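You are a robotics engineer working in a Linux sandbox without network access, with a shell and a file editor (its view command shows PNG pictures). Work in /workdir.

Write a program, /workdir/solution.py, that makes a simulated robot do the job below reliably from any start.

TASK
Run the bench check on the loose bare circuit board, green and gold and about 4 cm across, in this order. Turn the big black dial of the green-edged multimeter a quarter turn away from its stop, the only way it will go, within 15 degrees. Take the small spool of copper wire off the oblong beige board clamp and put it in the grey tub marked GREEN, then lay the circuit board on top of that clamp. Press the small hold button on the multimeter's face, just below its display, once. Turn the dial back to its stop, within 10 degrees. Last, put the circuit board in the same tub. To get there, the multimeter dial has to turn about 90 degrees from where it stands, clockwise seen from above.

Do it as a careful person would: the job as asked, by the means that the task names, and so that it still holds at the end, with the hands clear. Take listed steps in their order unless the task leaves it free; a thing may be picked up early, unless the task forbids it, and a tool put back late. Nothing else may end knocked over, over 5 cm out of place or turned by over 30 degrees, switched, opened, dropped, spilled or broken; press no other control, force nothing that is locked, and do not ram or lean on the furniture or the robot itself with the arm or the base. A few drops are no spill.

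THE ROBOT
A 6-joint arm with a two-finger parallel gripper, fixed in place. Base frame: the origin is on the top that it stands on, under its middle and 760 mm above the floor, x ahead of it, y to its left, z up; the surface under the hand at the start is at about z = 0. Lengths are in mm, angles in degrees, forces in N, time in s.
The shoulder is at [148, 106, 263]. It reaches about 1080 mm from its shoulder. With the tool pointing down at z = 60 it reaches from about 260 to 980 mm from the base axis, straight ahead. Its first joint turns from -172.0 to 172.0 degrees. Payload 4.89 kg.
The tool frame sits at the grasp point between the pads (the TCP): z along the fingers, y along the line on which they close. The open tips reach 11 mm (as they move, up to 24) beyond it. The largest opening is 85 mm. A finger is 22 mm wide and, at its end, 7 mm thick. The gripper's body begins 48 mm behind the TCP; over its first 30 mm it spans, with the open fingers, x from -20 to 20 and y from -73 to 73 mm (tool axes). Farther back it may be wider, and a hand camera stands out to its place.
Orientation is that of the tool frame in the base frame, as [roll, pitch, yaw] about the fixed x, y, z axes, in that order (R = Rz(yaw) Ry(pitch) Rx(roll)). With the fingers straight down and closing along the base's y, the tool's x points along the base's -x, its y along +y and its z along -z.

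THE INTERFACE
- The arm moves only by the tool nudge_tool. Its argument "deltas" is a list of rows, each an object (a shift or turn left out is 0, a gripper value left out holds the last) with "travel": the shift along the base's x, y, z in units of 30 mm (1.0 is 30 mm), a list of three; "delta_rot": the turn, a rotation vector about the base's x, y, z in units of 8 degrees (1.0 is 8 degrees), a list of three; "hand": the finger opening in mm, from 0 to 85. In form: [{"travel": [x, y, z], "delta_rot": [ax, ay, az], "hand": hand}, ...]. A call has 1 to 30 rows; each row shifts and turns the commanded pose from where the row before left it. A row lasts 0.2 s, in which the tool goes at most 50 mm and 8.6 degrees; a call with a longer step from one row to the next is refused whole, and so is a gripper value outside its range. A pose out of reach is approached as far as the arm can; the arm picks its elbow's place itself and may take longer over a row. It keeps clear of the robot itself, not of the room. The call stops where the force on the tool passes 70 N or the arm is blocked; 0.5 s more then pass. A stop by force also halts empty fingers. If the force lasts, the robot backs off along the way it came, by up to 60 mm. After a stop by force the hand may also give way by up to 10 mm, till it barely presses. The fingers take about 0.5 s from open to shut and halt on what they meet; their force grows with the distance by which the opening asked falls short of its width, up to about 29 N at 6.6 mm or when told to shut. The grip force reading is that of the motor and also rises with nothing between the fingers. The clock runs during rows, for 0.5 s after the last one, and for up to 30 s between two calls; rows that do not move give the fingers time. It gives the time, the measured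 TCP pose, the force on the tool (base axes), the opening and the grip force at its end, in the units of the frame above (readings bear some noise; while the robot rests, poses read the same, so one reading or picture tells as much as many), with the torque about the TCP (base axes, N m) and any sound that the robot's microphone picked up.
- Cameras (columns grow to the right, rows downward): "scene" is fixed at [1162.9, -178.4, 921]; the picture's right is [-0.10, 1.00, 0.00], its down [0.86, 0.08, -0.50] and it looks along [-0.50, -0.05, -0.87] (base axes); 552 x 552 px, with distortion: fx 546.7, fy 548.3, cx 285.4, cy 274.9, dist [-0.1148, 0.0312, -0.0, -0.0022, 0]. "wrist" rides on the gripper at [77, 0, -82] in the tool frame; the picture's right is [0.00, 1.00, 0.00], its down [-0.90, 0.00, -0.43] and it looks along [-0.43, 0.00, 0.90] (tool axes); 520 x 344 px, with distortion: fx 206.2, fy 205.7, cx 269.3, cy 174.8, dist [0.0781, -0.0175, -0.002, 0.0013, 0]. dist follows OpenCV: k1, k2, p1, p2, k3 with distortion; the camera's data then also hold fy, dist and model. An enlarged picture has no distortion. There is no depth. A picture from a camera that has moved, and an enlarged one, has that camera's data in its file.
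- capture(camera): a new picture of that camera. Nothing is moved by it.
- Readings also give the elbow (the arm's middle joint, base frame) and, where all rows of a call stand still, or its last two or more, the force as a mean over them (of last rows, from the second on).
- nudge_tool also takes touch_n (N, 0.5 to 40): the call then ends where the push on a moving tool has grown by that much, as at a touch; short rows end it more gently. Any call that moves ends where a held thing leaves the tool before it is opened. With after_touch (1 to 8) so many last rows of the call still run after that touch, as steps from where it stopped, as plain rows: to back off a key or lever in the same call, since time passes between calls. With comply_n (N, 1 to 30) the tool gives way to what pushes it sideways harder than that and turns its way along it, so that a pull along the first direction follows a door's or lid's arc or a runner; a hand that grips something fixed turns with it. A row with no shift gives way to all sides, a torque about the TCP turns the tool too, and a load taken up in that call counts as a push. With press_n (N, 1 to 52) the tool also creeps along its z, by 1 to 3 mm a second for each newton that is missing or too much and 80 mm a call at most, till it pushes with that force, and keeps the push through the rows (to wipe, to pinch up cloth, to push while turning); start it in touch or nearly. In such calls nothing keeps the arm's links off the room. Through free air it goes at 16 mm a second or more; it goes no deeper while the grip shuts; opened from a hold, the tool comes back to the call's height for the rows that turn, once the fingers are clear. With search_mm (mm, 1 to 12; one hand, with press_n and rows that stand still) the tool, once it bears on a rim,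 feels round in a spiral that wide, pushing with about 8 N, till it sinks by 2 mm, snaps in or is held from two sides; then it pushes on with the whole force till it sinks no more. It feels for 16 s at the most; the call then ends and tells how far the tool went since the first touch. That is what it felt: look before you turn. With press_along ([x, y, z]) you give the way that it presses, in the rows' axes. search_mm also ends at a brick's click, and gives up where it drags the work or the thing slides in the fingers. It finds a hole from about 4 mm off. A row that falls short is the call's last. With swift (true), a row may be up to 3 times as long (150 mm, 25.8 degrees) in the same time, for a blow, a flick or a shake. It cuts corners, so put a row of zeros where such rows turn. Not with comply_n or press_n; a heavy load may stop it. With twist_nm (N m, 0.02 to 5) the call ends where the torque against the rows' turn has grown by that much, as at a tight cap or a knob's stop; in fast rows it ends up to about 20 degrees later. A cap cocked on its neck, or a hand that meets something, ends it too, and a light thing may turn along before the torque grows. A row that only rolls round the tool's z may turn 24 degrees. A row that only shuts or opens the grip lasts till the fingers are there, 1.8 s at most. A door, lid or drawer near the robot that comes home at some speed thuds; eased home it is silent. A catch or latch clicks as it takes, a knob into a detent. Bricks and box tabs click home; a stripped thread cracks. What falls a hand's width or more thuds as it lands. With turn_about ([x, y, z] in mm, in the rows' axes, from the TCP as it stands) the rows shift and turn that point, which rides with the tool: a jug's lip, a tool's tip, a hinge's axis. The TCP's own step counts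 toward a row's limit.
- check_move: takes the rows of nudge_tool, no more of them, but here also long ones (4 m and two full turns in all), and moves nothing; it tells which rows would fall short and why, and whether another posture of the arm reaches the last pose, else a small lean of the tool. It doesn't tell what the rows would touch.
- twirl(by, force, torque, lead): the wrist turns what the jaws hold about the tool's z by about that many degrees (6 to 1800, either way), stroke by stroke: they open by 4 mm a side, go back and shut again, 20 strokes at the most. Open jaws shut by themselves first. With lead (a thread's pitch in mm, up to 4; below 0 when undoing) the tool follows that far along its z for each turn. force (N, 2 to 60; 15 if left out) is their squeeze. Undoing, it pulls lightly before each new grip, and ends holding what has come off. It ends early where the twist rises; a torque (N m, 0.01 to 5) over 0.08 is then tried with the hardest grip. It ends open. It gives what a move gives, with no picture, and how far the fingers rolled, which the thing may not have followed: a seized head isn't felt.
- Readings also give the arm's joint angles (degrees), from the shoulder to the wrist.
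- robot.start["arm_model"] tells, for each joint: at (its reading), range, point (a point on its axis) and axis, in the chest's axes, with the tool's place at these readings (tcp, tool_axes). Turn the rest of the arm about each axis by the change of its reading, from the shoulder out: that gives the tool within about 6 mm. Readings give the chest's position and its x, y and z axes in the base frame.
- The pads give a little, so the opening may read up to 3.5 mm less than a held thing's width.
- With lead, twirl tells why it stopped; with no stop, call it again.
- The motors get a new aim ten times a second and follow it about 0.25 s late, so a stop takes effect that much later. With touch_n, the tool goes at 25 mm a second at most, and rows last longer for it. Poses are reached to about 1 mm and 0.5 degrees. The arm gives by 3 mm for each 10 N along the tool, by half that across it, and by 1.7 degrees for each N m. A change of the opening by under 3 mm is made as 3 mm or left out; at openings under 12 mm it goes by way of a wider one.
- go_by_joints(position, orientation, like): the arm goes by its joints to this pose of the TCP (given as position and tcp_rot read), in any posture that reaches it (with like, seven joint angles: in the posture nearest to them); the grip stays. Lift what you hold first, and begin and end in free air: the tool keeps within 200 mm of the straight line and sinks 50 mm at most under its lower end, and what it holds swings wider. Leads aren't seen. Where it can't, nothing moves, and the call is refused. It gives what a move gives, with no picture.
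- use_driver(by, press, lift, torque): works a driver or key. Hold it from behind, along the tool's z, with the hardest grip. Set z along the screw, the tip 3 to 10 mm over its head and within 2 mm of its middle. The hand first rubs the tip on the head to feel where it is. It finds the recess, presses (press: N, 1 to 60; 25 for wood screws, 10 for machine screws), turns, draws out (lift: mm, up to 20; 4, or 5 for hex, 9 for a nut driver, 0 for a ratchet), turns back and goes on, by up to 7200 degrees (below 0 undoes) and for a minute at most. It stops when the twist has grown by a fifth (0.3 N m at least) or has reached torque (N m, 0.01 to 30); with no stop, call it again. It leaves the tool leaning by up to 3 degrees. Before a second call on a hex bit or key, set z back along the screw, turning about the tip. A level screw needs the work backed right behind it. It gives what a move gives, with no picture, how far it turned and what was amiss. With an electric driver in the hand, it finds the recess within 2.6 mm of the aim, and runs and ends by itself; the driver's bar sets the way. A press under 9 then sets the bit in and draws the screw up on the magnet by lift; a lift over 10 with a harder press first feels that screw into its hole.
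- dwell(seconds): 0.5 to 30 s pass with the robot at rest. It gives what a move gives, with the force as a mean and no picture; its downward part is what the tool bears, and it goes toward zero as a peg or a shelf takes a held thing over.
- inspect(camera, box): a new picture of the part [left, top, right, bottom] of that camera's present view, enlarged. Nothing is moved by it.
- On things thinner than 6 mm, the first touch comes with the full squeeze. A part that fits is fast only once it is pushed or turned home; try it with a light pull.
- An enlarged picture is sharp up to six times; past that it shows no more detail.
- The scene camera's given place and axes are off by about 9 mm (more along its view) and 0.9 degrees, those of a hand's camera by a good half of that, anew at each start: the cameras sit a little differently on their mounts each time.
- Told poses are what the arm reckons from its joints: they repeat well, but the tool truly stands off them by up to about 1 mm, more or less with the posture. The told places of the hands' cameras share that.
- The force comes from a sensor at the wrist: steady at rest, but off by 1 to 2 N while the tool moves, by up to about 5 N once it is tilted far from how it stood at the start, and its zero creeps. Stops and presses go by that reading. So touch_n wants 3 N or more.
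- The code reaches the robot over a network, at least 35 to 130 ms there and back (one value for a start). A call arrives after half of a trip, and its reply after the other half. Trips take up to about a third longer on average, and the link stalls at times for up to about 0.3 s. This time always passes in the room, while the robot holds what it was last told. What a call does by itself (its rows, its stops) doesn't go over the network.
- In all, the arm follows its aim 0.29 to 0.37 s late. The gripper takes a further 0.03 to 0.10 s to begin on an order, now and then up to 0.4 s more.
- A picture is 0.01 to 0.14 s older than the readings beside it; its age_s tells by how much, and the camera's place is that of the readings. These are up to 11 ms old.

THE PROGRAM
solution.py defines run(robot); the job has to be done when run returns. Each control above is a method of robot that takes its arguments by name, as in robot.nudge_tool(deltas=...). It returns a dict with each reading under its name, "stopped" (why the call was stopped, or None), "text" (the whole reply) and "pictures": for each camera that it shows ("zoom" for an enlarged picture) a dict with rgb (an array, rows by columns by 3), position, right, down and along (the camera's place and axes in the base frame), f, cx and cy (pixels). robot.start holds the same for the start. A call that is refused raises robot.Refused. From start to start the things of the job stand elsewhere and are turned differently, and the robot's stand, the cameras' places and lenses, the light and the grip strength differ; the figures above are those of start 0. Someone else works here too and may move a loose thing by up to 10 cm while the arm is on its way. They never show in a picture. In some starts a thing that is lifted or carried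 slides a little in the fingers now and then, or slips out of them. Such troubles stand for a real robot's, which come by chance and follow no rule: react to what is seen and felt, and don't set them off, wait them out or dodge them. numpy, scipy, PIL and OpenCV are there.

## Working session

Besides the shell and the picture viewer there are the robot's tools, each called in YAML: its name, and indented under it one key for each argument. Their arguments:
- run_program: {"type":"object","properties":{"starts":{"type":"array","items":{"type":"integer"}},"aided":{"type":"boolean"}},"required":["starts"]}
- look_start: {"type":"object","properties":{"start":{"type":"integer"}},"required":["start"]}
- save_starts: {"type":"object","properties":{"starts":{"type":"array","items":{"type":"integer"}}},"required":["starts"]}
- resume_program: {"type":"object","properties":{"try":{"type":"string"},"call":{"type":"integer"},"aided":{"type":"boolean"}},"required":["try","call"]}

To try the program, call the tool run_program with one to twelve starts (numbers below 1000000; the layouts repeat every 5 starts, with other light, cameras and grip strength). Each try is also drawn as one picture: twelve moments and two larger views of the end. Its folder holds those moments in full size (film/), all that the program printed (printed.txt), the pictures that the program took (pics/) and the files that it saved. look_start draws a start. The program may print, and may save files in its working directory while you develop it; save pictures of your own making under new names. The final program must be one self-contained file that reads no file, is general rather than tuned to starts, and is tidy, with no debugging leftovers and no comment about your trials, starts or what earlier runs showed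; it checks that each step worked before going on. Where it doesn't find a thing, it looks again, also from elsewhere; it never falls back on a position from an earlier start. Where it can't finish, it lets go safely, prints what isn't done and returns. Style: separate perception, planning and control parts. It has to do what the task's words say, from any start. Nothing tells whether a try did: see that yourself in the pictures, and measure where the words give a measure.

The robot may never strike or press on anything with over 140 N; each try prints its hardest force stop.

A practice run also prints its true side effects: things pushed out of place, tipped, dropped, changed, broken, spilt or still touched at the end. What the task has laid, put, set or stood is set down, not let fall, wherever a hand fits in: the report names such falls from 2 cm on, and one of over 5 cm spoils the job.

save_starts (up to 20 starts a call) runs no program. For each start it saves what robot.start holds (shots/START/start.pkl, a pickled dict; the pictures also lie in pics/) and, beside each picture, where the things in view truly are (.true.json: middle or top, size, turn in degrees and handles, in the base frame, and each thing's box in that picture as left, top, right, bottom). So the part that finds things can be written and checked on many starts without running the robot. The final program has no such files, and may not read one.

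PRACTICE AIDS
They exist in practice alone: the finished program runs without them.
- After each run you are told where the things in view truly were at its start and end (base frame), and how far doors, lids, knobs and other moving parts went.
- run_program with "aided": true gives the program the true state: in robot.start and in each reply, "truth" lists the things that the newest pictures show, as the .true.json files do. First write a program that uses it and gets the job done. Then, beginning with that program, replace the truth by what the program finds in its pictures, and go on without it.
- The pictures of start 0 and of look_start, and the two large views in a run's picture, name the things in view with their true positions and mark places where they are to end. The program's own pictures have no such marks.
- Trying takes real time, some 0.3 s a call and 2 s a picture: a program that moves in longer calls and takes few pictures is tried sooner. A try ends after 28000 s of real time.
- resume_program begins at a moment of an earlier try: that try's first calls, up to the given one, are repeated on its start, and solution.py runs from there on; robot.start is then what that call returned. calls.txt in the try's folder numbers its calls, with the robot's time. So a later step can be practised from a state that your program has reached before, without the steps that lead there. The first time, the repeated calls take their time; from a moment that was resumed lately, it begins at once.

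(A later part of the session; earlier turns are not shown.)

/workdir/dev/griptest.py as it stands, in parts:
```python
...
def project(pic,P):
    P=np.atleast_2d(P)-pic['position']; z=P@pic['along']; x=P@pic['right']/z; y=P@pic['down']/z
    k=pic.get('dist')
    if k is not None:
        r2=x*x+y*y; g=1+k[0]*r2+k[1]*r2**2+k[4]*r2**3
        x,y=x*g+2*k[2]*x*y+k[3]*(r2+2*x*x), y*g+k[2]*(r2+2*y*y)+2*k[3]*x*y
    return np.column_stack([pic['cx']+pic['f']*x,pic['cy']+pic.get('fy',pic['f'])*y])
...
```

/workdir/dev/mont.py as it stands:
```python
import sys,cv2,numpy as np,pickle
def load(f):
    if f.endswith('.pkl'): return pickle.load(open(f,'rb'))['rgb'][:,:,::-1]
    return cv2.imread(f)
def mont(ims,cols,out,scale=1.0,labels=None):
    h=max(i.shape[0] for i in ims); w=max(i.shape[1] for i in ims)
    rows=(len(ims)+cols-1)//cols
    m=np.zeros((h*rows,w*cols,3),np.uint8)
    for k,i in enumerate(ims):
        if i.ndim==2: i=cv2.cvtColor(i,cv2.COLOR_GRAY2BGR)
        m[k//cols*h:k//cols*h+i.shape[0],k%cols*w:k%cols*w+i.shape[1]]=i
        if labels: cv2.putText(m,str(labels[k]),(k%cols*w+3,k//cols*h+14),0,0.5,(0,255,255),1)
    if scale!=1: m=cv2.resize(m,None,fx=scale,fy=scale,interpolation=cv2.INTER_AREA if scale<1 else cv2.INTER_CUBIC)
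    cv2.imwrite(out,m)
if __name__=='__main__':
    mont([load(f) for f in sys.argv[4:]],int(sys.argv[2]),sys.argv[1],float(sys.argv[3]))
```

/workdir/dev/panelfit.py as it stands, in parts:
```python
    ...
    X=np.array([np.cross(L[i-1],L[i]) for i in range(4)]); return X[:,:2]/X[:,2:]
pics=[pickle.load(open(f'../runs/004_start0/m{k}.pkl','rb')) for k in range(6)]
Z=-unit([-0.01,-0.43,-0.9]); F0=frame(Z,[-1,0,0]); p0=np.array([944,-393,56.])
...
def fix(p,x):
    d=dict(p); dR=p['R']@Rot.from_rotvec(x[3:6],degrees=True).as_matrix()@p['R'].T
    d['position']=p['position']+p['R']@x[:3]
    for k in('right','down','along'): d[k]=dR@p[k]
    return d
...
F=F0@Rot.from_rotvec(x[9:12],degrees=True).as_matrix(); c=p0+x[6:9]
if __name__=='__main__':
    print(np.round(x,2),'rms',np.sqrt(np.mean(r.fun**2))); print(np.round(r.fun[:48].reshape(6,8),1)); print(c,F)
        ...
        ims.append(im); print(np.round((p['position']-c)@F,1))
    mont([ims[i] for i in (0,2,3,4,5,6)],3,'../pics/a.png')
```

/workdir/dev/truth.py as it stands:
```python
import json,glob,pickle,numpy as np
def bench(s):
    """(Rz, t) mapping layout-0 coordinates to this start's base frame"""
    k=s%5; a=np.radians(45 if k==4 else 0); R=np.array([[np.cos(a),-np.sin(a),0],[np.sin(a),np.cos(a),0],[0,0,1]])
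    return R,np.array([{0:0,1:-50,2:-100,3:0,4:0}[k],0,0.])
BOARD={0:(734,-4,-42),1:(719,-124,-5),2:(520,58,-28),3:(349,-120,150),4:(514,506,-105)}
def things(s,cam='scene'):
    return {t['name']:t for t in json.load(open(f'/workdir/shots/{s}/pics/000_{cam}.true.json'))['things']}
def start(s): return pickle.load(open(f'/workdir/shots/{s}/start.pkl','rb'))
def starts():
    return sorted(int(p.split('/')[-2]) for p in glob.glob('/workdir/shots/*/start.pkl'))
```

View /workdir/pics/a.png

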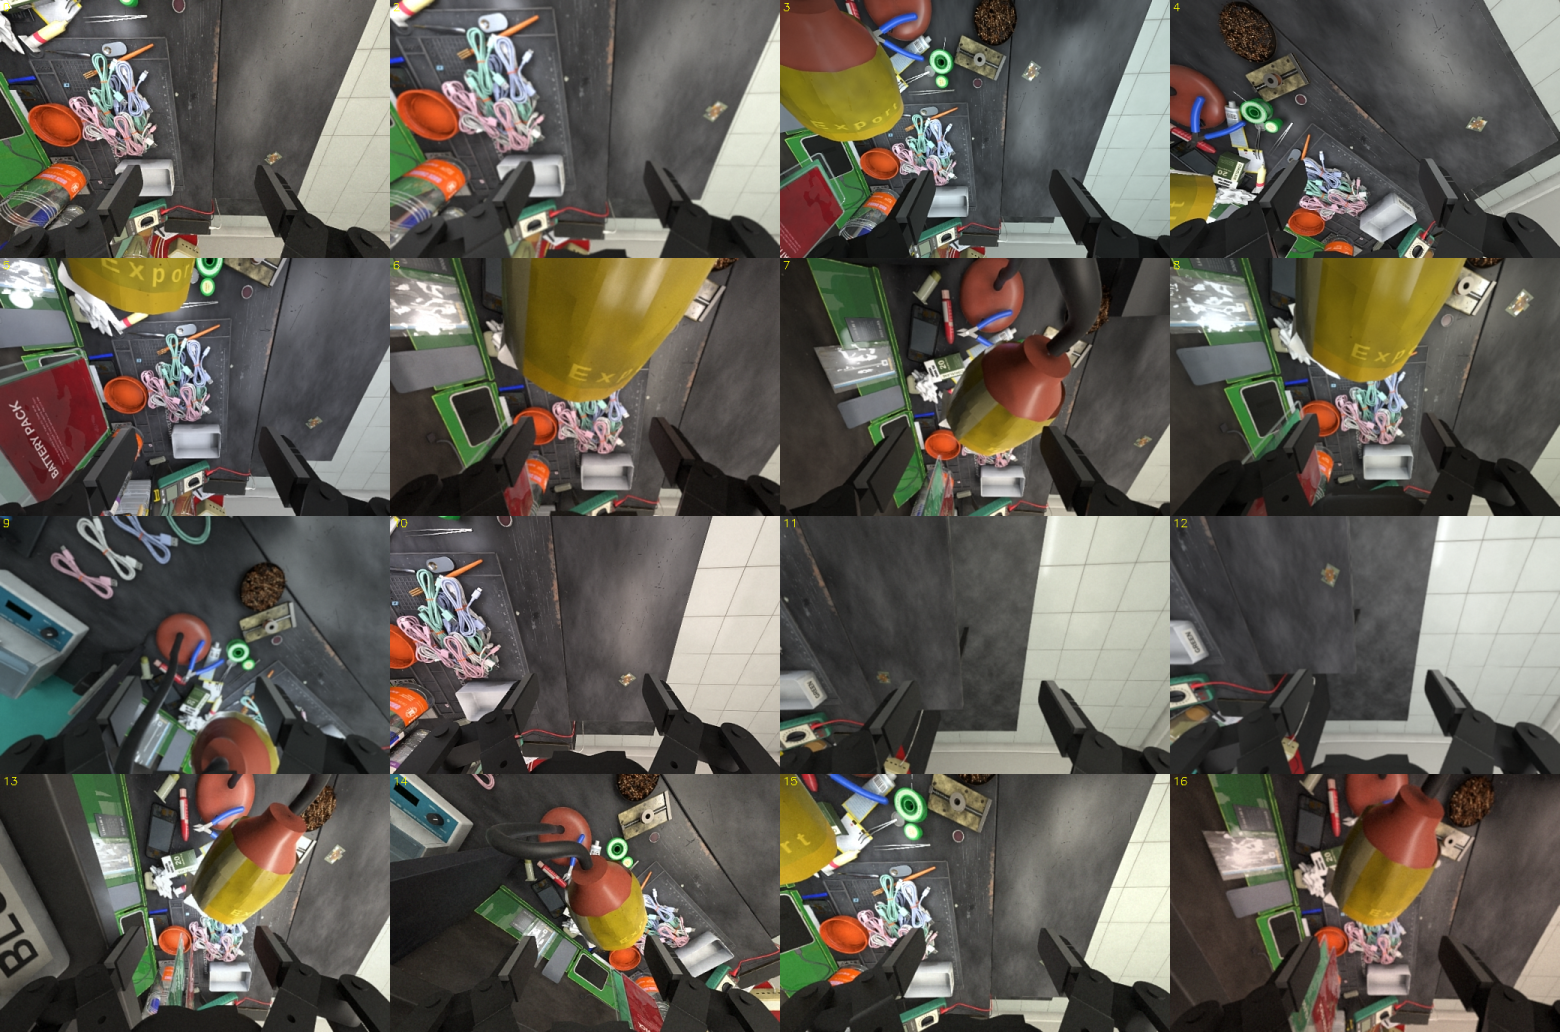

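```bash
cd /workdir/dev; cat > ortho0.py <<'E'
from panelfit import *
from mont import mont
def ortho(p,c,F,xr,yr,s,grid=10):
    g=np.stack(np.meshgrid(np.arange(xr[0],xr[1],1/s),np.arange(yr[1],yr[0],-1/s)),-1)
    u=project(p,c+g.reshape(-1,2)@F[:,:2].T).reshape(*g.shape).astype(np.float32)
    im=cv2.remap(p['rgb'][:,:,::-1].copy(),u[...,0],u[...,1],cv2.INTER_CUBIC)
    for v in range(int(np.ceil(xr[0]/grid))*grid,xr[1],grid):
        cv2.putText(im,str(v),(int((v-xr[0])*s)-8,10),0,.35,(0,255,255),1)
        for w in range(int(np.ceil(yr[0]/grid))*grid,yr[1],grid):
            cv2.circle(im,(int((v-xr[0])*s),int((yr[1]-w)*s)),1,(255,0,255),-1)
            cv2.putText(im,str(w),(0,int((yr[1]-w)*s)+4),0,.35,(0,255,255),1)
    return im
L=lambda f:fix(pickle.load(open('../runs/'+f+'.pkl','rb')),x)
Rz=lambda a:Rot.from_euler('z',a,degrees=True).as_matrix()
if __name__=='__main__':
    print(x)
    a=ortho(L('003_start0/z_board'),np.array([734,-4,1.]),Rz(-42+180),(-26,26),(-26,26),15,5)
    b=ortho(L('003_start0/z_hold'),np.array([317,-255,11.]),Rz(158+180),(-45,45),(-70,70),5.5)
    m=ortho(L('003_start0/z_meter'),c,F,(-60,60),(-80,130),3.7)
    t=ortho(L('003_start0/z_tub'),np.array([790,-380,48.]),Rz(0),(-70,70),(-90,100),4)
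    cv2.imwrite('../pics/a.png',np.hstack([np.pad(i,((0,790-i.shape[0]),(0,0),(0,0))) for i in (a,b)]))
    cv2.imwrite('../pics/b.png',np.hstack([np.pad(i,((0,790-i.shape[0]),(0,0),(0,0))) for i in (m,t)]))
E
python3 ortho0.py
```

```text
[ 3.53196401e+00  2.94411276e+00  1.91947466e+00  8.70329558e-02
 -7.27753589e-01  5.72307336e-02 -5.24753170e-01 -8.71520989e-01
  1.84790690e-01 -3.18881607e-02  1.03634838e-01 -1.26242126e+00
  3.45626455e+01  3.35826032e+01]
```

View /workdir/pics/a.png

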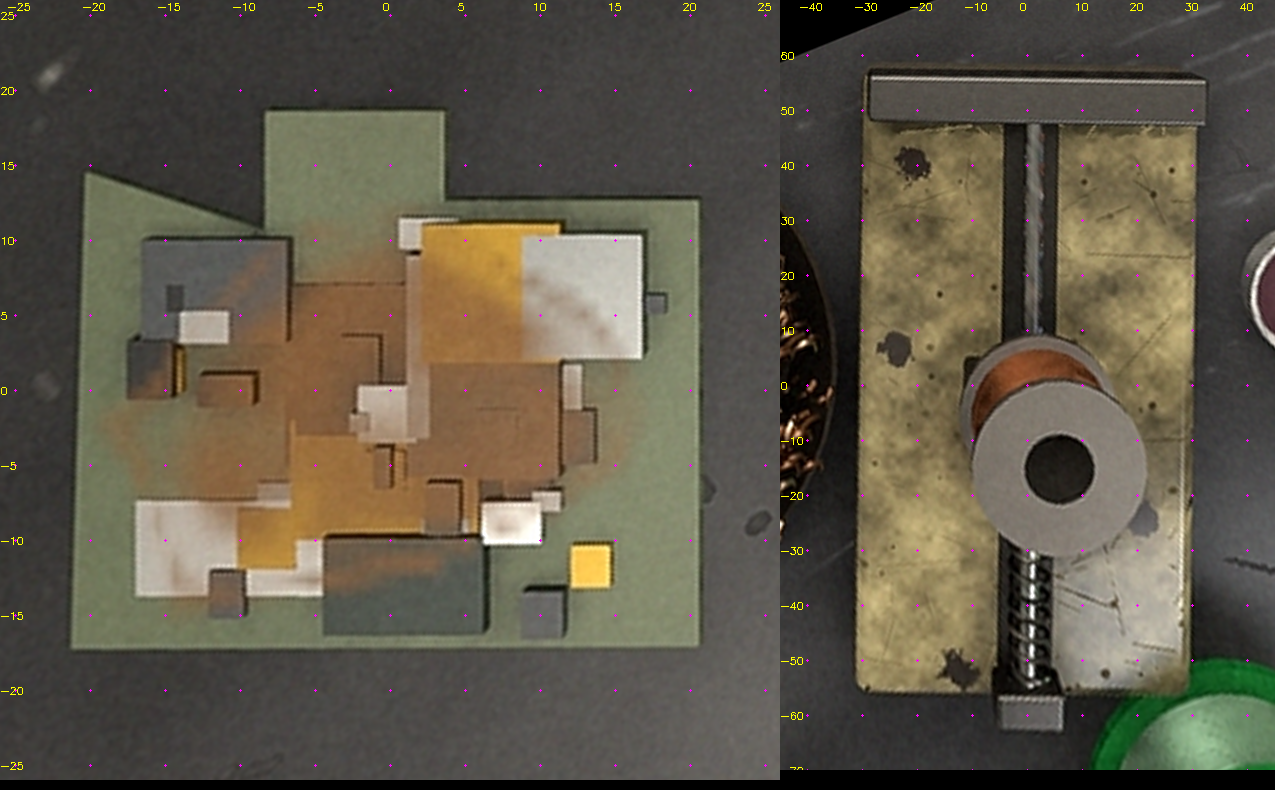

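View /workdir/pics/b.png

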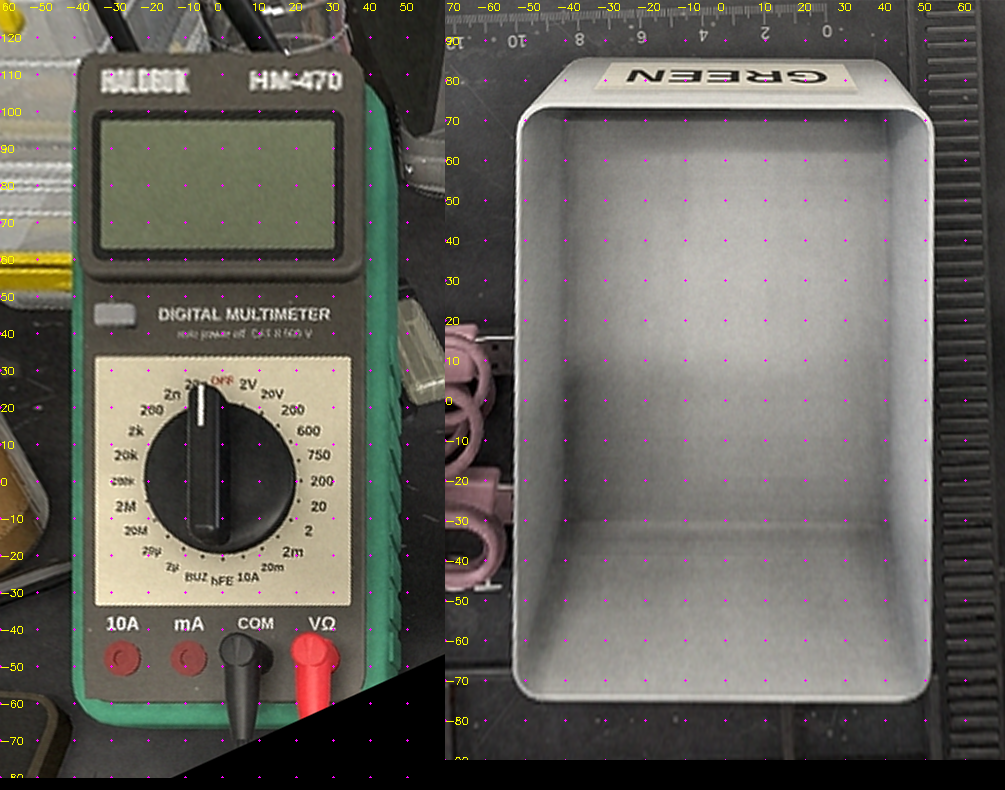

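```bash
mkdir -p /workdir/src; cd /workdir/src; cat > a_geometry.py <<'E'
"""Bench check on a loose circuit board.

The file has four parts: geometry helpers, perception (models of the things and how
they are found in pictures), planning (where the hand has to be) and control (guarded
moves), followed by the job that ties them together. Lengths are in mm, angles in
degrees, forces in N; a pose is a 4 x 4 matrix in the robot's base frame.
"""
from dataclasses import dataclass

import cv2
import numpy as np
from scipy.optimize import least_squares
from scipy.spatial.transform import Rotation

# ====================================================================== geometry

X, Y, Z = np.eye(3)


class Failure(Exception):
    """A step did not work out."""


def unit(vector):
    vector = np.asarray(vector, float)
    return vector / np.linalg.norm(vector, axis=-1, keepdims=True)


def level(vector):
    """The horizontal part of a vector."""
    return np.asarray(vector, float) * (1, 1, 0)


def pose(position=(0, 0, 0), rotation=np.eye(3)):
    matrix = np.eye(4)
    matrix[:3, :3], matrix[:3, 3] = rotation, position
    return matrix


def shift(x=0.0, y=0.0, z=0.0):
    return pose((x, y, z))


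def turn(axis, degrees):
    return pose(rotation=Rotation.from_rotvec(unit(axis) * degrees, degrees=True).as_matrix())


def offset(values):
    """The pose for three shifts followed by a rotation vector."""
    return pose(values[:3], Rotation.from_rotvec(values[3:6], degrees=True).as_matrix())


def place(frame):
    return frame[:3, 3]


def axis(frame, vector):
    """A direction given in the frame's axes, in the base's axes."""
    return frame[:3, :3] @ np.asarray(vector, float)


def carry(frame, points):
    """Points given in the frame, in the base frame."""
    return np.asarray(points, float) @ frame[:3, :3].T + place(frame)


def aimed(position, z_axis, x_towards):
    """The pose with this z axis whose x axis is as near as can be to a direction."""
    z_axis = unit(z_axis)
    x_axis = unit(x_towards - z_axis * np.dot(x_towards, z_axis))
    return pose(position, np.column_stack([x_axis, np.cross(z_axis, x_axis), z_axis]))


def at_height(frame, height):
    return shift(z=height - frame[2, 3]) @ frame


def heading(vector):
    return np.degrees(np.arctan2(vector[1], vector[0]))


def wrapped(degrees):
    return (degrees + 180) % 360 - 180


def rotation_between(start, end):
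    """The rotation vector, in the base's axes, that turns one pose into the other."""
    return Rotation.from_matrix(end[:3, :3] @ start[:3, :3].T).as_rotvec(degrees=True)


def distance(a, b):
    return float(np.linalg.norm(np.asarray(a) - b))


def tilt(frame):
    """The angle between the frame's z axis and the vertical line."""
    return np.degrees(np.arccos(min(1.0, abs(frame[2, 2]))))


E
cat > b_models.py <<'E'
# ============================================================ perception: models

def box(x0, y0, x1, y1):
    return np.array([(x0, y0), (x1, y0), (x1, y1), (x0, y1)], float)


def oval(x, y, radius_x, radius_y=None):
    angles = np.linspace(0, 2 * np.pi, 48, endpoint=False)
    return np.column_stack([x + radius_x * np.cos(angles), y + (radius_y or radius_x) * np.sin(angles)])


@dataclass
class Patch:
    """A level polygon of one colour. Later patches cover earlier ones; None is any colour."""
    corners: np.ndarray
    height: float
    colour: tuple


@dataclass
class Edge:
    """A level line that runs anticlockwise round its surface."""
    corners: np.ndarray
    height: float
    contrast: int = 0   # +1: lighter than its surroundings, -1: darker, 0: either
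    facing: int = 0     # +1: seen only from outside the line, -1: only from inside, 0: from both
    closed: bool = True

    def samples(self, spacing):
        """Rows of (point, outward normal, contrast, facing) spread along the line."""
        corners = np.asarray(self.corners, float)
        if self.closed:
            corners = np.vstack([corners, corners[0]])
        sides = np.diff(corners, axis=0)
        lengths = np.linalg.norm(sides, axis=1)
        rows = []
        for corner, side, length in zip(corners, sides, lengths):
            count = max(1, int(length / spacing))
            for share in (np.arange(count) + 1) / (count + 1):
                rows.append([*(corner + share * side), self.height, side[1] / length, -side[0] / length, 0,
                             self.contrast, self.facing])
        return rows


class Model:
    """What a thing looks like, in its own frame."""

    def __init__(self, name, patches, edges, grain, rest, sway, turns=24, period=360, min_fit=0.7):
        self.name = name
        self.grain = grain        # size of the smallest feature that the coarse search uses
        self.rest = rest          # its pose when it stands on the bench at the origin
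        self.sway = np.array(sway, float)   # how far a fit may stray from a guess, per degree of freedom
        self.yaws = np.arange(turns) * period / turns
        self.min_fit = min_fit
        rows = np.array([row for edge in edges for row in edge.samples(grain / 3)])
        self.edge_points, self.edge_normals = rows[:, :3], rows[:, 3:6]
        self.edge_contrast, self.edge_facing = rows[:, 6], rows[:, 7]
        self.spots, self.spot_patch = self._spots(patches)
        self.colours = np.array([patch.colour or (0, 0, 0) for patch in patches], np.float32)
        self.radius = np.linalg.norm(self.spots[:, :2], axis=1).max()

    def _spots(self, patches):
        """A grid of points over the patches, and for each the patch that shows there."""
        corners = np.vstack([patch.corners for patch in patches])
        low, high = corners.min(0), corners.max(0)
        counts = np.round((high - low) / self.grain).astype(int)
        xs, ys = (low[k] + (np.arange(counts[k]) + 0.5) * (high[k] - low[k]) / counts[k] for k in (0, 1))
        spots, owners = [], []
        for x in xs:
            for y in ys:
                inside = [k for k, patch in enumerate(patches)
                          if cv2.pointPolygonTest(np.float32(patch.corners), (x, y), False) > 0]
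                if inside and patches[inside[-1]].colour:
                    spots.append((x, y, patches[inside[-1]].height))
                    owners.append(inside[-1])
        return np.array(spots), np.array(owners)


BENCH_GREY = (72, 70, 68)

# The meter's frame lies on its tilted face, at the dial's pivot, with y towards the display.
DIAL_TOP = 14.3
POINTER_SPAN = (9.5, 17.0)
BUTTON = np.array([-28.3, 44.3, 2.8])
PANEL = box(-34.56, -33.58, 34.56, 33.58)
DISPLAY = box(-31.3, 61.3, 31.3, 96.0)
METER = Model(
    "multimeter",
    [Patch(box(-45, -63, 45, 108), -3, (55, 135, 105)), Patch(box(-37, -58, 37, 108), 0, (90, 84, 76)),
     Patch(PANEL, 0, (205, 195, 170)), Patch(oval(0, 0, 20), 6, (42, 42, 42)),
     Patch(DISPLAY, 3, (125, 132, 105)), Patch(box(2, -63, 36, -40), 10, None)],
    [Edge(PANEL, 0, +1), Edge(DISPLAY, 3, +1)],
    grain=9, rest=shift(z=56) @ turn(X, 25.5), sway=(30, 30, 30, 5, 5, 20))

# The tub's frame lies in the middle of its underside, with y along its length.
TUB_RIM = 45
TUB_FLOOR = 4


def tub_walls(half_x, half_y, height, facing):
    corners = box(-half_x, -half_y, half_x, half_y)
    return [Edge([a + 10 * unit(b - a), b - 10 * unit(b - a)], height, +1, facing, closed=False)
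            for a, b in zip(corners, np.roll(corners, -1, axis=0))]


TUB = Model(
    "tub",
    [Patch(box(-72, -96, 72, 96), 25, BENCH_GREY), Patch(box(-60, -84, 60, 84), 25, None),
     Patch(box(-50, -72, 50, 72), TUB_RIM, (175, 175, 175))],
    tub_walls(52.5, 75, TUB_RIM, -1) + tub_walls(49, 71.5, 1, +1),
    grain=12, rest=shift(z=2), sway=(30, 30, 1.5, 0.2, 0.2, 20), turns=12, period=180)

# The clamp's frame lies under the middle of its plate, with y towards its fixed jaw.
PLATE_TOP = 11
JAW = np.array([0.0, 1.0, 20.0])    # middle of the sliding jaw's top, the highest part of the clamp
CLAMP = Model(
    "board clamp",
    [Patch(box(-42, -56, 42, 70), 5, BENCH_GREY), Patch(box(-30, -56, 30, 49), PLATE_TOP, (150, 135, 90)),
     Patch(box(-5, -56, 5, 49), PLATE_TOP, (55, 55, 52)), Patch(box(-30, 49, 30, 57), 18, (100, 96, 90)),
     Patch(oval(0, -4, 17, 20), 25, None)],
    [Edge([(30, -54), (30, 46)], PLATE_TOP, +1, closed=False), Edge([(-30, 46), (-30, -54)], PLATE_TOP, +1, closed=False),
     Edge([(-28, -55.5), (-8, -55.5)], PLATE_TOP, +1, closed=False), Edge([(8, -55.5), (28, -55.5)], PLATE_TOP, +1, closed=False),
     Edge([(4.8, 16), (4.8, 45)], PLATE_TOP, -1, closed=False), Edge([(-4.8, 45), (-4.8, 16)], PLATE_TOP, -1, closed=False),
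     Edge([(-28, 49.3), (28, 49.3)], 18, 0, closed=False), Edge([(28, 57), (-28, 57)], 18, +1, closed=False)],
    grain=7, rest=shift(), sway=(20, 20, 1.5, 0.2, 0.2, 20))

# The spool's frame lies in the middle of its top.
SPOOL_WIDTH = 27
SPOOL_HEIGHT = 18
SPOOL = Model(
    "spool",
    [Patch(oval(0, 0, SPOOL_WIDTH / 2), 0, (140, 132, 125)), Patch(oval(0, 0, 5.4), 0, (45, 42, 40))],
    [Edge(oval(0, 0, SPOOL_WIDTH / 2), 0), Edge(oval(0, 0, 5.4), 0, -1)],
    grain=2.7, rest=shift(z=SPOOL_HEIGHT), sway=(10, 10, 25, 1, 1, 0.01), turns=1)

# The board's frame lies on its sheet, at its centre of weight, with y towards its tab.
BOARD_WIDTH = 42
BOARD_SHEET = 1.2
BOARD_OUTLINE = np.array([(-21, -16.5), (21, -16.5), (21, 13.5), (4, 13.5), (4, 19.5), (-8, 19.5), (-8, 11.4),
                          (-20.1, 15.4)])
BOARD_PATCHES = [
    Patch(BOARD_OUTLINE, 0, (122, 132, 98)), Patch(oval(0, 1, 14, 9), 1, (160, 112, 68)),
    Patch(box(-16, 4, -6, 11), 1, (108, 104, 102)), Patch(box(-4, -15.5, 7, -9), 1, (88, 90, 82)),
    Patch(box(2.5, 5, 9, 12), 1, (185, 140, 60)), Patch(box(-10, -9, 2, -2), 1, (175, 125, 58)),
    Patch(box(9, 3, 17, 11), 1, (180, 176, 168)), Patch(box(-16.5, -13, -10, -6.5), 1, (175, 168, 160))]
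BOARD = Model(
    "circuit board", [Patch(box(-28, -24, 28, 26), 0, BENCH_GREY)] + BOARD_PATCHES, [Edge(BOARD_OUTLINE, 0)],
    grain=4, rest=shift(z=BOARD_SHEET), sway=(10, 10, 15, 3, 3, 20))


E
cat > c_vision.py <<'E'
# ============================================================ perception: pictures

# Lightness and two colour differences, weighted so that colour counts as much as light.
FEATURES = np.array([[0.33, 0.34, 0.33], [1.2, -1.2, 0.0], [0.4, 0.4, -0.8]], np.float32).T


class View:
    """A picture with its camera. `blind` is a plane (point, normal) behind which the hand hides things."""

    def __init__(self, picture, correction=np.eye(4), blind=None):
        self.rgb = np.asarray(picture["rgb"], np.float32)
        self.size = np.array(self.rgb.shape[1::-1])
        self.told = aimed(picture["position"], picture["along"], np.asarray(picture["right"]))
        self.camera = self.told @ correction
        self.focal = np.array([picture["f"], picture.get("fy") or picture["f"]])
        self.centre = np.array([picture["cx"], picture["cy"]])
        self.lens = np.zeros(5) if picture.get("dist") is None else np.asarray(picture["dist"])
        self.blind = blind

    def rays(self, points, camera=None):
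        camera = self.camera if camera is None else camera
        local = (np.asarray(points) - place(camera)) @ camera[:3, :3]
        return local[..., :2] / np.maximum(local[..., 2:], 1e-3)

    def project(self, points, camera=None):
        x, y = np.moveaxis(np.clip(self.rays(points, camera), -1.7, 1.7), -1, 0)
        k1, k2, p1, p2, k3 = self.lens
        r2 = x * x + y * y
        gain = 1 + r2 * (k1 + r2 * (k2 + r2 * k3))
        bent = [x * gain + 2 * p1 * x * y + p2 * (r2 + 2 * x * x), y * gain + p1 * (r2 + 2 * y * y) + 2 * p2 * x * y]
        return self.centre + self.focal * np.stack(bent, axis=-1)

    def sees(self, points, margin=1):
        pixels = self.project(points)
        seen = np.all((pixels > margin) & (pixels < self.size - 1 - margin), axis=-1)
        seen &= np.all(np.abs(self.rays(points)) < 1.7, axis=-1)
        if self.blind is not None:
            seen &= (np.asarray(points) - self.blind[0]) @ self.blind[1] > 0
        return seen

    def scale(self, point):
        """Pixels per mm at a point."""
        return self.focal[0] / max(50.0, (point - place(self.camera)) @ axis(self.camera, Z))

    def blurred(self, sigma):
        return cv2.GaussianBlur(self.rgb, (0, 0), max(sigma, 0.3))


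def read(image, pixels):
    """The image's values at a two-dimensional array of pixel positions."""
    return cv2.remap(image, np.float32(pixels), None, cv2.INTER_LINEAR, borderMode=cv2.BORDER_REPLICATE)


def likeness(sums, colours, spot_count):
    """Correlation of picture and model, from per-patch sums of (features, their square, 1)."""
    counts, totals = sums[..., 4], sums[..., :3]
    count = np.maximum(counts.sum(0), 1)
    model_mean = np.tensordot(counts, colours, (0, 0)) / count[..., None]
    seen_mean = totals.sum(0) / count[..., None]
    model_spread = np.tensordot(counts, (colours ** 2).sum(1), (0, 0)) / count - (model_mean ** 2).sum(-1)
    seen_spread = sums[..., 3].sum(0) / count - (seen_mean ** 2).sum(-1)
    shared = np.einsum("kijc,kc->ij", totals, colours) / count - (model_mean * seen_mean).sum(-1)
    model_spread = np.maximum(model_spread, 1)
    score = shared / np.sqrt(model_spread * (np.maximum(seen_spread, 0) + 0.05 * model_spread))
    return score * np.clip(count / spot_count * 1.6, 0, 1)


def scan(view, model, centre, reach, step, yaws, keep=1):
    """The best (score, pose) for the model standing within `reach` of `centre`, by its colours."""
    cells, border = int(reach / step), int(model.radius / step) + 2
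    line = step * np.arange(-cells - border, cells + border + 1)
    ground = np.stack(np.meshgrid(line, line, [0.0], indexing="ij"), axis=-1)[:, :, 0] + centre
    spots = carry(model.rest, model.spots)
    layer_gap = max(2.0, step)
    layer_of = np.round(spots[:, 2] / layer_gap).astype(int)
    image = view.blurred(0.3 * model.grain * view.scale(centre)) @ FEATURES
    layers = {}
    for layer in set(layer_of):
        points = ground + Z * layer * layer_gap
        values = read(image, view.project(points))
        stack = np.dstack([values, (values ** 2).sum(-1), np.ones(values.shape[:2], np.float32)])
        layers[layer] = stack * view.sees(points)[..., None]
    used = np.argwhere(layers[layer_of[0]][border:-border, border:-border, 4] > 0)
    if len(used) == 0:
        return []
    low = np.maximum(used.min(0) - border, 0)
    size = np.minimum(used.max(0) + border, 2 * cells) + 1 - low
    best, best_yaw = np.full(size, -1.0), np.zeros(size)
    for yaw in yaws:
        starts = np.round(carry(turn(Z, yaw), spots)[:, :2] / step).astype(int) + border + low
        sums = np.zeros((len(model.colours), *size, 5), np.float32)
        for (i, j), layer, patch in zip(starts, layer_of, model.spot_patch):
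            sums[patch] += layers[layer][i:i + size[0], j:j + size[1]]
        score = likeness(sums, model.colours @ FEATURES, len(spots))
        best_yaw[score > best] = yaw
        best = np.maximum(best, score)
    found, apart = [], int(0.6 * model.radius / step) + 1
    while len(found) < keep and best.max() > 0:
        i, j = np.unravel_index(best.argmax(), best.shape)
        position = ground[i + low[0] + border, j + low[1] + border]
        found.append((best[i, j], pose(position) @ turn(Z, best_yaw[i, j]) @ model.rest))
        best[max(0, i - apart):i + apart, max(0, j - apart):j + apart] = -1
    return found


@dataclass
class Trace:
    """Where a picture shows a model's edge points, measured across the edges."""
    view: View
    points: np.ndarray
    normals: np.ndarray
    pixels: np.ndarray
    sought: int

    def misses(self, frame, camera=None):
        return ((self.view.project(carry(frame, self.points), camera) - self.pixels) * self.normals).sum(1)


def trace(view, model, frame, reach):
    """Look for the model's edges up to `reach` mm from where the pose puts them."""
    points, outward = carry(frame, model.edge_points), model.edge_normals @ frame[:3, :3].T
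    facing = np.sign(((place(view.camera) - points) * outward).sum(1))
    span = max(2.5, reach * view.scale(place(frame)))
    chosen = view.sees(points, 3) & (model.edge_facing * facing >= 0)
    if not chosen.any():
        return Trace(view, np.zeros((0, 3)), np.zeros((0, 2)), np.zeros((0, 2)), 0)
    points, outward, contrast = points[chosen], outward[chosen], model.edge_contrast[chosen, None]
    pixels = view.project(points)
    along = unit(view.project(points + 0.1 * np.cross(axis(frame, Z), outward)) - pixels)
    normals = along[:, ::-1] * (1, -1)
    normals *= np.sign(((view.project(points + 0.1 * outward) - pixels) * normals).sum(1))[:, None]
    steps = np.linspace(-span, span, 2 * int(2 * span) + 1)
    image = view.blurred(0.8)
    profile = np.mean([read(image, (pixels + side * along)[:, None] + steps[:, None] * normals[:, None])
                       for side in (-2, -1, 0, 1, 2)], axis=0)
    fall = -np.gradient(profile, steps, axis=1)
    strength = np.where(contrast == 0, np.linalg.norm(fall @ FEATURES, axis=-1), contrast * fall.mean(-1))
    before, middle, after = strength[:, :-2], strength[:, 1:-1], strength[:, 2:]
    peaks = np.where((middle >= before) & (middle > after), middle, 0)
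    best = np.argmax(peaks * np.exp(-(steps[1:-1] / span) ** 2), axis=1)
    pick = (np.arange(len(best)), best)
    bend = np.minimum(before[pick] - 2 * middle[pick] + after[pick], -1e-6)
    across = steps[best + 1] + (steps[1] - steps[0]) * (before[pick] - after[pick]) / (2 * bend)
    clear = peaks[pick] > 2.0
    return Trace(view, model.edge_points[chosen][clear], normals[clear],
                 (pixels + across[:, None] * normals)[clear], int(chosen.sum()))


def solve(traces, guess, sway, slack, mount_sway=()):
    """The pose that best explains the traces and, if it may sway too, the camera's correction."""
    spread = np.concatenate([sway, mount_sway])

    def errors(values):
        frame = guess @ offset(values[:6] * spread[:6])
        mount = offset(values[6:] * spread[6:]) if len(mount_sway) else None
        misses = np.concatenate([t.misses(frame, None if mount is None else t.view.told @ mount) for t in traces])
        softened = np.sign(misses) * np.sqrt(np.log1p((misses / slack) ** 2))
        return np.concatenate([softened, values])

    values = least_squares(errors, np.zeros(len(spread)), x_scale="jac", max_nfev=40).x * spread
    return guess @ offset(values[:6]), offset(values[6:]) if len(mount_sway) else None


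@dataclass
class Sighting:
    """A thing's pose, and the share of its edges that the picture bears out."""
    pose: np.ndarray
    fit: float
    trace: Trace


def fit(view, model, guess, sway=None):
    """Settle a guessed pose on the edges in a picture."""
    sway = model.sway if sway is None else np.asarray(sway, float)
    frame, scale = guess, view.scale(place(guess))
    for reach in model.grain * np.array([0.8, 0.5, 0.3, 0.15]):
        found = trace(view, model, frame, reach)
        if len(found.points) < 0.25 * len(model.edge_points):
            return Sighting(frame, 0.0, found)
        frame, _ = solve([found], frame, sway, max(0.4, 0.2 * reach * scale))
    found = trace(view, model, frame, 0.4 * model.grain)
    agreed = np.abs(found.misses(frame)) < max(1.0, 0.1 * model.grain * scale)
    return Sighting(frame, agreed.sum() / max(found.sought, 0.35 * len(model.edge_points)), found)


def recognise(view, model, guess, reach):
    """Search a close picture round a guess, at any turn, and fit the best match."""
    ground = place(guess) - Z * model.rest[2, 3]
    yaws = [0.0] if len(model.yaws) == 1 else np.concatenate([model.yaws + k * model.yaws[1] / 3 for k in range(3)])
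    matches = scan(view, model, ground, reach, model.grain / 3, yaws)
    return fit(view, model, matches[0][1]) if matches else None


E
cat > /workdir/dev/lib.py <<'E'
import glob,sys,json,pickle
exec(''.join(open(f).read() for f in sorted(glob.glob('/workdir/src/[a-x]_*.py'))))
from truth import *
from mont import mont
def draw(view,model,frame,tr=None,zoom=1,box=None):
    im=np.clip(view.rgb[:,:,::-1],0,255).astype(np.uint8).copy()
    if zoom!=1: im=cv2.resize(im,None,fx=zoom,fy=zoom,interpolation=cv2.INTER_CUBIC)
    P=lambda u:tuple(int(round((v+.5)*zoom-.5)) for v in u)
    for u in view.project(carry(frame,model.edge_points)): cv2.circle(im,P(u),1,(255,0,255),-1)
    if tr is not None:
        for u in tr.pixels: cv2.circle(im,P(u),1,(0,255,255),-1)
    return im
def true_pose(s,name):
    R,t=bench(s); B=pose(t,R)
    if name=='meter': return B@aimed((943.8,-393.5,56.2),(0.008,0.4306,0.9025),np.array((-0.9997,0.0234,-0.002)))
    if name=='tub': return B@shift(790,-380,3)
    if name=='clamp': return B@shift(317,-255,0)@turn(Z,-22)
    if name=='spool': return B@shift(317,-255,38)
    x,y,a=BOARDS[s%5]; return shift(x,y,1.2)@turn(Z,a+180)@shift(0,-1.5,0)
import truth; BOARDS=truth.BOARD
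exec(open('/workdir/src/b_models.py').read())
MODELS=dict(meter=METER,tub=TUB,clamp=CLAMP,spool=SPOOL,board=BOARD)
def err(T,s,name):
    G=true_pose(s,name); return np.round(np.r_[place(T)-place(G),wrapped(heading(axis(T,X))-heading(axis(G,X)))],1)
E
cd /workdir/dev; cat > t_scene.py <<'E'
from lib import *
import time
for name in sys.argv[1:]:
  M=MODELS[name]; print(name,len(M.spots),len(M.edge_points))
  for s in starts():
    v=View(start(s)['pictures']['scene']); t=time.time()
    c=scan(v,M,np.array([300.,0,0]),900,M.grain*.67,M.yaws,3)
    print(s,round(time.time()-t,1),[(round(float(a),2),err(T,s,name).tolist() if abs(err(T,s,name)[:2]).max()<150 else '-') for a,T in c])
E
python3 t_scene.py meter
```

```text
meter 178 152
0 3.6 [(0.75, [7.4, 1.6, -0.2, 1.3]), (0.43, '-'), (0.4, '-')]
2 3.9 [(0.67, [-1.1, -4.5, -0.2, 1.3]), (0.45, '-'), (0.4, '-')]
3 3.8 [(0.66, [-10.6, -16.5, -0.2, 1.3]), (0.39, '-'), (0.38, '-')]
4 3.7 [(0.73, [47.8, -3.2, -0.2, 1.3]), (0.51, '-'), (0.46, '-')]
5 3.5 [(0.7, [-4.6, 7.6, -0.2, 1.3]), (0.41, '-'), (0.41, '-')]
6 2.8 [(0.74, [-14.9, 31.7, -0.2, 1.3]), (0.52, '-'), (0.45, '-')]
7 3.9 [(0.62, [11.0, 19.6, -0.2, 1.3]), (0.42, '-'), (0.42, '-')]
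8 3.6 [(0.79, [1.4, 1.6, -0.2, 1.3]), (0.42, '-'), (0.42, '-')]
9 2.8 [(0.75, [-24.5, -15.3, -0.2, 1.3]), (0.43, '-'), (0.39, '-')]
10 3.7 [(0.74, [-22.7, 7.6, -0.2, 1.3]), (0.46, '-'), (0.44, [-46.8, -76.8, -0.2, 151.3])]
11 4.1 [(0.77, [3.2, -10.5, -0.2, 1.3]), (0.4, '-'), (0.38, '-')]
12 3.6 [(0.66, [-1.1, 1.6, -0.2, 1.3]), (0.41, '-'), (0.4, '-')]
13 3.0 [(0.57, [19.5, 7.6, -0.2, 1.3]), (0.41, '-'), (0.38, '-')]
14 2.8 [(0.73, [17.7, 14.9, -0.2, 1.3]), (0.43, '-'), (0.4, '-')]
15 3.2 [(0.75, [-4.6, 31.7, -0.2, 1.3]), (0.4, '-'), (0.39, '-')]
16 3.0 [(0.78, [3.2, 7.6, -0.2, 1.3]), (0.48, '-'), (0.47, '-')]
17 3.7 [(0.69, [11.0, 79.9, -0.2, 1.3]), (0.54, '-'), (0.51, '-')]
18 4.4 [(0.77, [19.5, 7.6, -0.2, 1.3]), (0.43, '-'), (0.38, '-')]
19 3.1 [(0.72, [-18.5, -15.3, -0.2, 1.3]), (0.43, '-'), (0.42, '-')]
```

```bash
cd /workdir/dev; cat > t_wrist.py <<'E'
from lib import *
import time
for name in sys.argv[1:]:
  M=MODELS[name]; print(name,len(M.spots),len(M.edge_points))
  for s in starts():
    st=start(s); tool=pose(st['position'],Rotation.from_euler('xyz',st['tcp_rot'],degrees=True).as_matrix())
    v=View(st['pictures']['wrist']); 
    if not v.sees(place(true_pose(s,name)),10): continue
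    t=time.time()
    c=scan(v,M,level(place(true_pose(s,name))),300,M.grain*.67,M.yaws,3)
    print(s,round(time.time()-t,1),[(round(float(a),2),err(T,s,name).tolist() if abs(err(T,s,name)[:2]).max()<50 else '-') for a,T in c])
E
python3 t_wrist.py board clamp tub spool; cat > t_fit.py <<'E'
from lib import *
L=lambda f:View(pickle.load(open('../runs/'+f+'.pkl','rb')))
ims=[]
for f,s,name in [('004_start0/m0',0,'meter'),('004_start0/m3',0,'meter'),('003_start0/z_meter',0,'meter'),('003_start0/z_board',0,'board'),('006_start2/p0',2,'board'),('003_start0/z_hold',0,'clamp'),('006_start2/c0',2,'clamp'),('006_start2/c0',2,'spool'),('003_start0/z_hold',0,'spool'),('003_start0/z_tub',0,'tub'),('006_start2/t0',2,'tub'),('006_start2/t1',2,'tub')]:
    v=L(f); M=MODELS[name]; r=recognise(v,M,true_pose(s,name),15)
    print(f,name,round(r.fit,2),err(r.pose,s,name),round(tilt(r.pose),1)); ims.append(draw(v,M,r.pose,r.trace))
mont(ims,3,'../pics/a.png')
E
python3 t_fit.py
```

```text
board 168 116
0 1.1 [(0.81, [-2.7, -5.4, 0.0, -3.0]), (0.43, '-'), (0.41, '-')]
2 1.1 [(0.82, [0.0, -2.7, 0.0, -2.0]), (0.41, '-'), (0.41, '-')]
3 0.9 [(0.73, [5.4, 5.4, 0.0, 0.0]), (0.52, '-'), (0.42, '-')]
4 1.3 [(0.78, [0.0, -13.4, 0.0, 0.0]), (0.42, '-'), (0.38, '-')]
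5 1.4 [(0.76, [2.7, -2.7, 0.0, -3.0]), (0.39, '-'), (0.38, '-')]
6 1.3 [(0.48, '-'), (0.47, '-'), (0.44, '-')]
7 1.3 [(0.75, [0.0, 10.7, 0.0, -2.0]), (0.41, '-'), (0.39, '-')]
8 0.8 [(0.73, [0.0, -10.7, 0.0, 0.0]), (0.44, '-'), (0.4, '-')]
10 1.2 [(0.79, [-5.4, -2.7, 0.0, -3.0]), (0.42, '-'), (0.41, '-')]
11 1.1 [(0.69, [-2.7, -2.7, 0.0, 5.0]), (0.43, '-'), (0.42, '-')]
12 0.8 [(0.82, [-5.4, -2.7, 0.0, -2.0]), (0.43, '-'), (0.35, '-')]
13 0.9 [(0.75, [-8.0, -10.7, 0.0, 0.0]), (0.38, '-'), (0.38, '-')]
15 1.3 [(0.42, '-'), (0.41, '-'), (0.39, '-')]
16 1.2 [(0.44, '-'), (0.43, '-'), (0.43, '-')]
17 1.0 [(0.79, [2.7, 2.7, 0.0, -2.0]), (0.45, '-'), (0.32, '-')]
18 0.8 [(0.81, [5.4, 2.7, 0.0, 0.0]), (0.49, '-'), (0.48, '-')]
19 0.8 [(0.8, [5.4, -10.7, 0.0, 0.0]), (0.4, '-'), (0.4, '-')]
clamp 196 172
3 0.2 [(0.55, [4.7, 9.4, 0.0, 7.0]), (0.39, '-'), (0.36, '-')]
4 0.2 [(0.56, [4.7, -9.4, 0.0, -8.0]), (0.43, [-14.1, 37.5, 0.0, -8.0]), (0.42, '-')]
6 0.2 [(0.35, [0.0, 14.1, 0.0, -8.0]), (0.31, '-'), (0.3, '-')]
7 0.3 [(0.43, '-'), (0.4, '-'), (0.38, '-')]
8 0.3 [(0.42, [9.4, 9.4, 0.0, 7.0]), (0.38, '-'), (0.33, '-')]
9 0.4 [(0.48, [-4.7, 9.4, 0.0, -8.0]), (0.41, '-'), (0.41, '-')]
13 0.3 [(0.47, '-'), (0.42, '-'), (0.39, '-')]
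14 0.3 [(0.48, [0.0, 4.7, 0.0, 7.0]), (0.4, '-'), (0.38, '-')]
15 0.2 [(0.59, [0.0, 4.7, 0.0, 7.0]), (0.43, '-'), (0.4, '-')]
16 0.3 [(0.44, '-'), (0.42, '-'), (0.39, '-')]
18 0.2 [(0.63, [4.7, 0.0, 0.0, 7.0]), (0.44, '-'), (0.4, '-')]
tub 148 204
0 0.1 [(0.65, '-'), (0.64, [-16.1, 32.2, -1.0, 90.0]), (0.52, '-')]
2 0.1 [(0.66, '-'), (0.6, [8.0, 48.2, -1.0, 75.0]), (0.53, '-')]
3 0.1 [(0.69, '-'), (0.63, [-8.0, 24.1, -1.0, 0.0]), (0.56, '-')]
4 0.1 [(0.69, [-24.1, -8.0, -1.0, 0.0]), (0.64, '-'), (0.59, '-')]
5 0.1 [(0.75, '-'), (0.73, '-'), (0.71, [-8.0, -16.1, -1.0, 0.0])]
6 0.1 [(0.72, '-'), (0.62, [-24.1, 0.0, -1.0, 0.0]), (0.43, '-')]
7 0.1 [(0.78, '-'), (0.66, [-16.1, 8.0, -1.0, 0.0]), (0.44, '-')]
8 0.0 [(0.63, [-32.2, 0.0, -1.0, 0.0]), (0.59, '-'), (0.38, '-')]
9 0.0 [(0.42, '-'), (0.42, '-'), (0.39, '-')]
10 0.1 [(0.57, [-24.1, -32.2, -1.0, 45.0]), (0.47, '-'), (0.43, '-')]
11 0.1 [(0.8, [8.0, 16.1, -1.0, 15.0]), (0.52, '-'), (0.5, '-')]
13 0.1 [(0.65, [-32.2, 0.0, -1.0, 0.0]), (0.39, '-'), (0.35, '-')]
14 0.1 [(0.66, '-'), (0.63, [-24.1, -16.1, -1.0, 0.0]), (0.4, '-')]
15 0.1 [(0.66, [-16.1, 24.1, -1.0, 45.0]), (0.51, '-'), (0.5, '-')]
16 0.1 [(0.67, '-'), (0.64, [-16.1, 8.0, -1.0, 0.0]), (0.58, '-')]
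17 0.1 [(0.79, [0.0, 16.1, -1.0, 0.0]), (0.54, '-'), (0.48, '-')]
18 0.1 [(0.69, [-8.0, 24.1, -1.0, 0.0]), (0.68, '-'), (0.59, '-')]
19 0.1 [(0.58, '-'), (0.52, '-'), (0.49, [-16.1, -32.2, -1.0, 0.0])]
spool 80 96
3 0.1 [(0.89, [5.4, 5.4, -20.0, 0.0]), (0.63, '-'), (0.62, '-')]
4 0.1 [(0.87, [5.4, -23.5, -20.0, -45.0]), (0.66, '-'), (0.59, '-')]
6 0.1 [(0.62, '-'), (0.56, '-'), (0.55, '-')]
7 0.1 [(0.46, '-'), (0.44, '-'), (0.43, [7.2, 47.0, -20.0, 0.0])]
8 0.1 [(0.89, [0.0, 1.8, -20.0, 0.0]), (0.66, '-'), (0.55, [12.7, 12.7, -20.0, 0.0])]
9 0.1 [(0.86, [3.6, 3.6, -20.0, -45.0]), (0.62, '-'), (0.56, '-')]
13 0.1 [(0.67, '-'), (0.59, '-'), (0.57, '-')]
14 0.1 [(0.91, [1.8, 1.8, -20.0, -45.0]), (0.58, [-7.2, 19.9, -20.0, -45.0]), (0.58, '-')]
15 0.1 [(0.88, [-3.6, -1.8, -20.0, 0.0]), (0.67, '-'), (0.63, '-')]
16 0.1 [(0.88, [0.0, 14.5, -20.0, 0.0]), (0.65, '-'), (0.58, '-')]
004_start0/m0 meter 1.0 [-3.  -1.4  0.8  0.4] 23.1
004_start0/m3 meter 1.0 [-3.1  0.9 -0.2 -0.1] 24.0
003_start0/z_meter meter 1.0 [-2.3 -2.4  1.   0.5] 24.2
003_start0/z_board board 1.0 [ 1.7 -3.4 -0.2  0. ] 0.6
006_start2/p0 board 1.0 [-3.7 -0.3 -4.   0.1] 0.8
003_start0/z_hold clamp 0.88 [-2.9 -0.6  2.3 -0.8] 0.9
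006_start2/c0 clamp 0.97 [-2.9  0.6 -1.2 -0.3] 0.3
006_start2/c0 spool 0.99 [-3.2 -0.4 -4.6 -0. ] 2.2
003_start0/z_hold spool 0.99 [-2.7 -2.1  0.1 -0. ] 0.5
003_start0/z_tub tub 0.84 [-3.  -0.9 -0.  -0.3] 0.1
006_start2/t0 tub 0.73 [ 3.2 -1.6 -4.2  0.2] 0.2
006_start2/t1 tub 0.91 [ 2.9 -1.5 -4.4  0.2] 0.4
```

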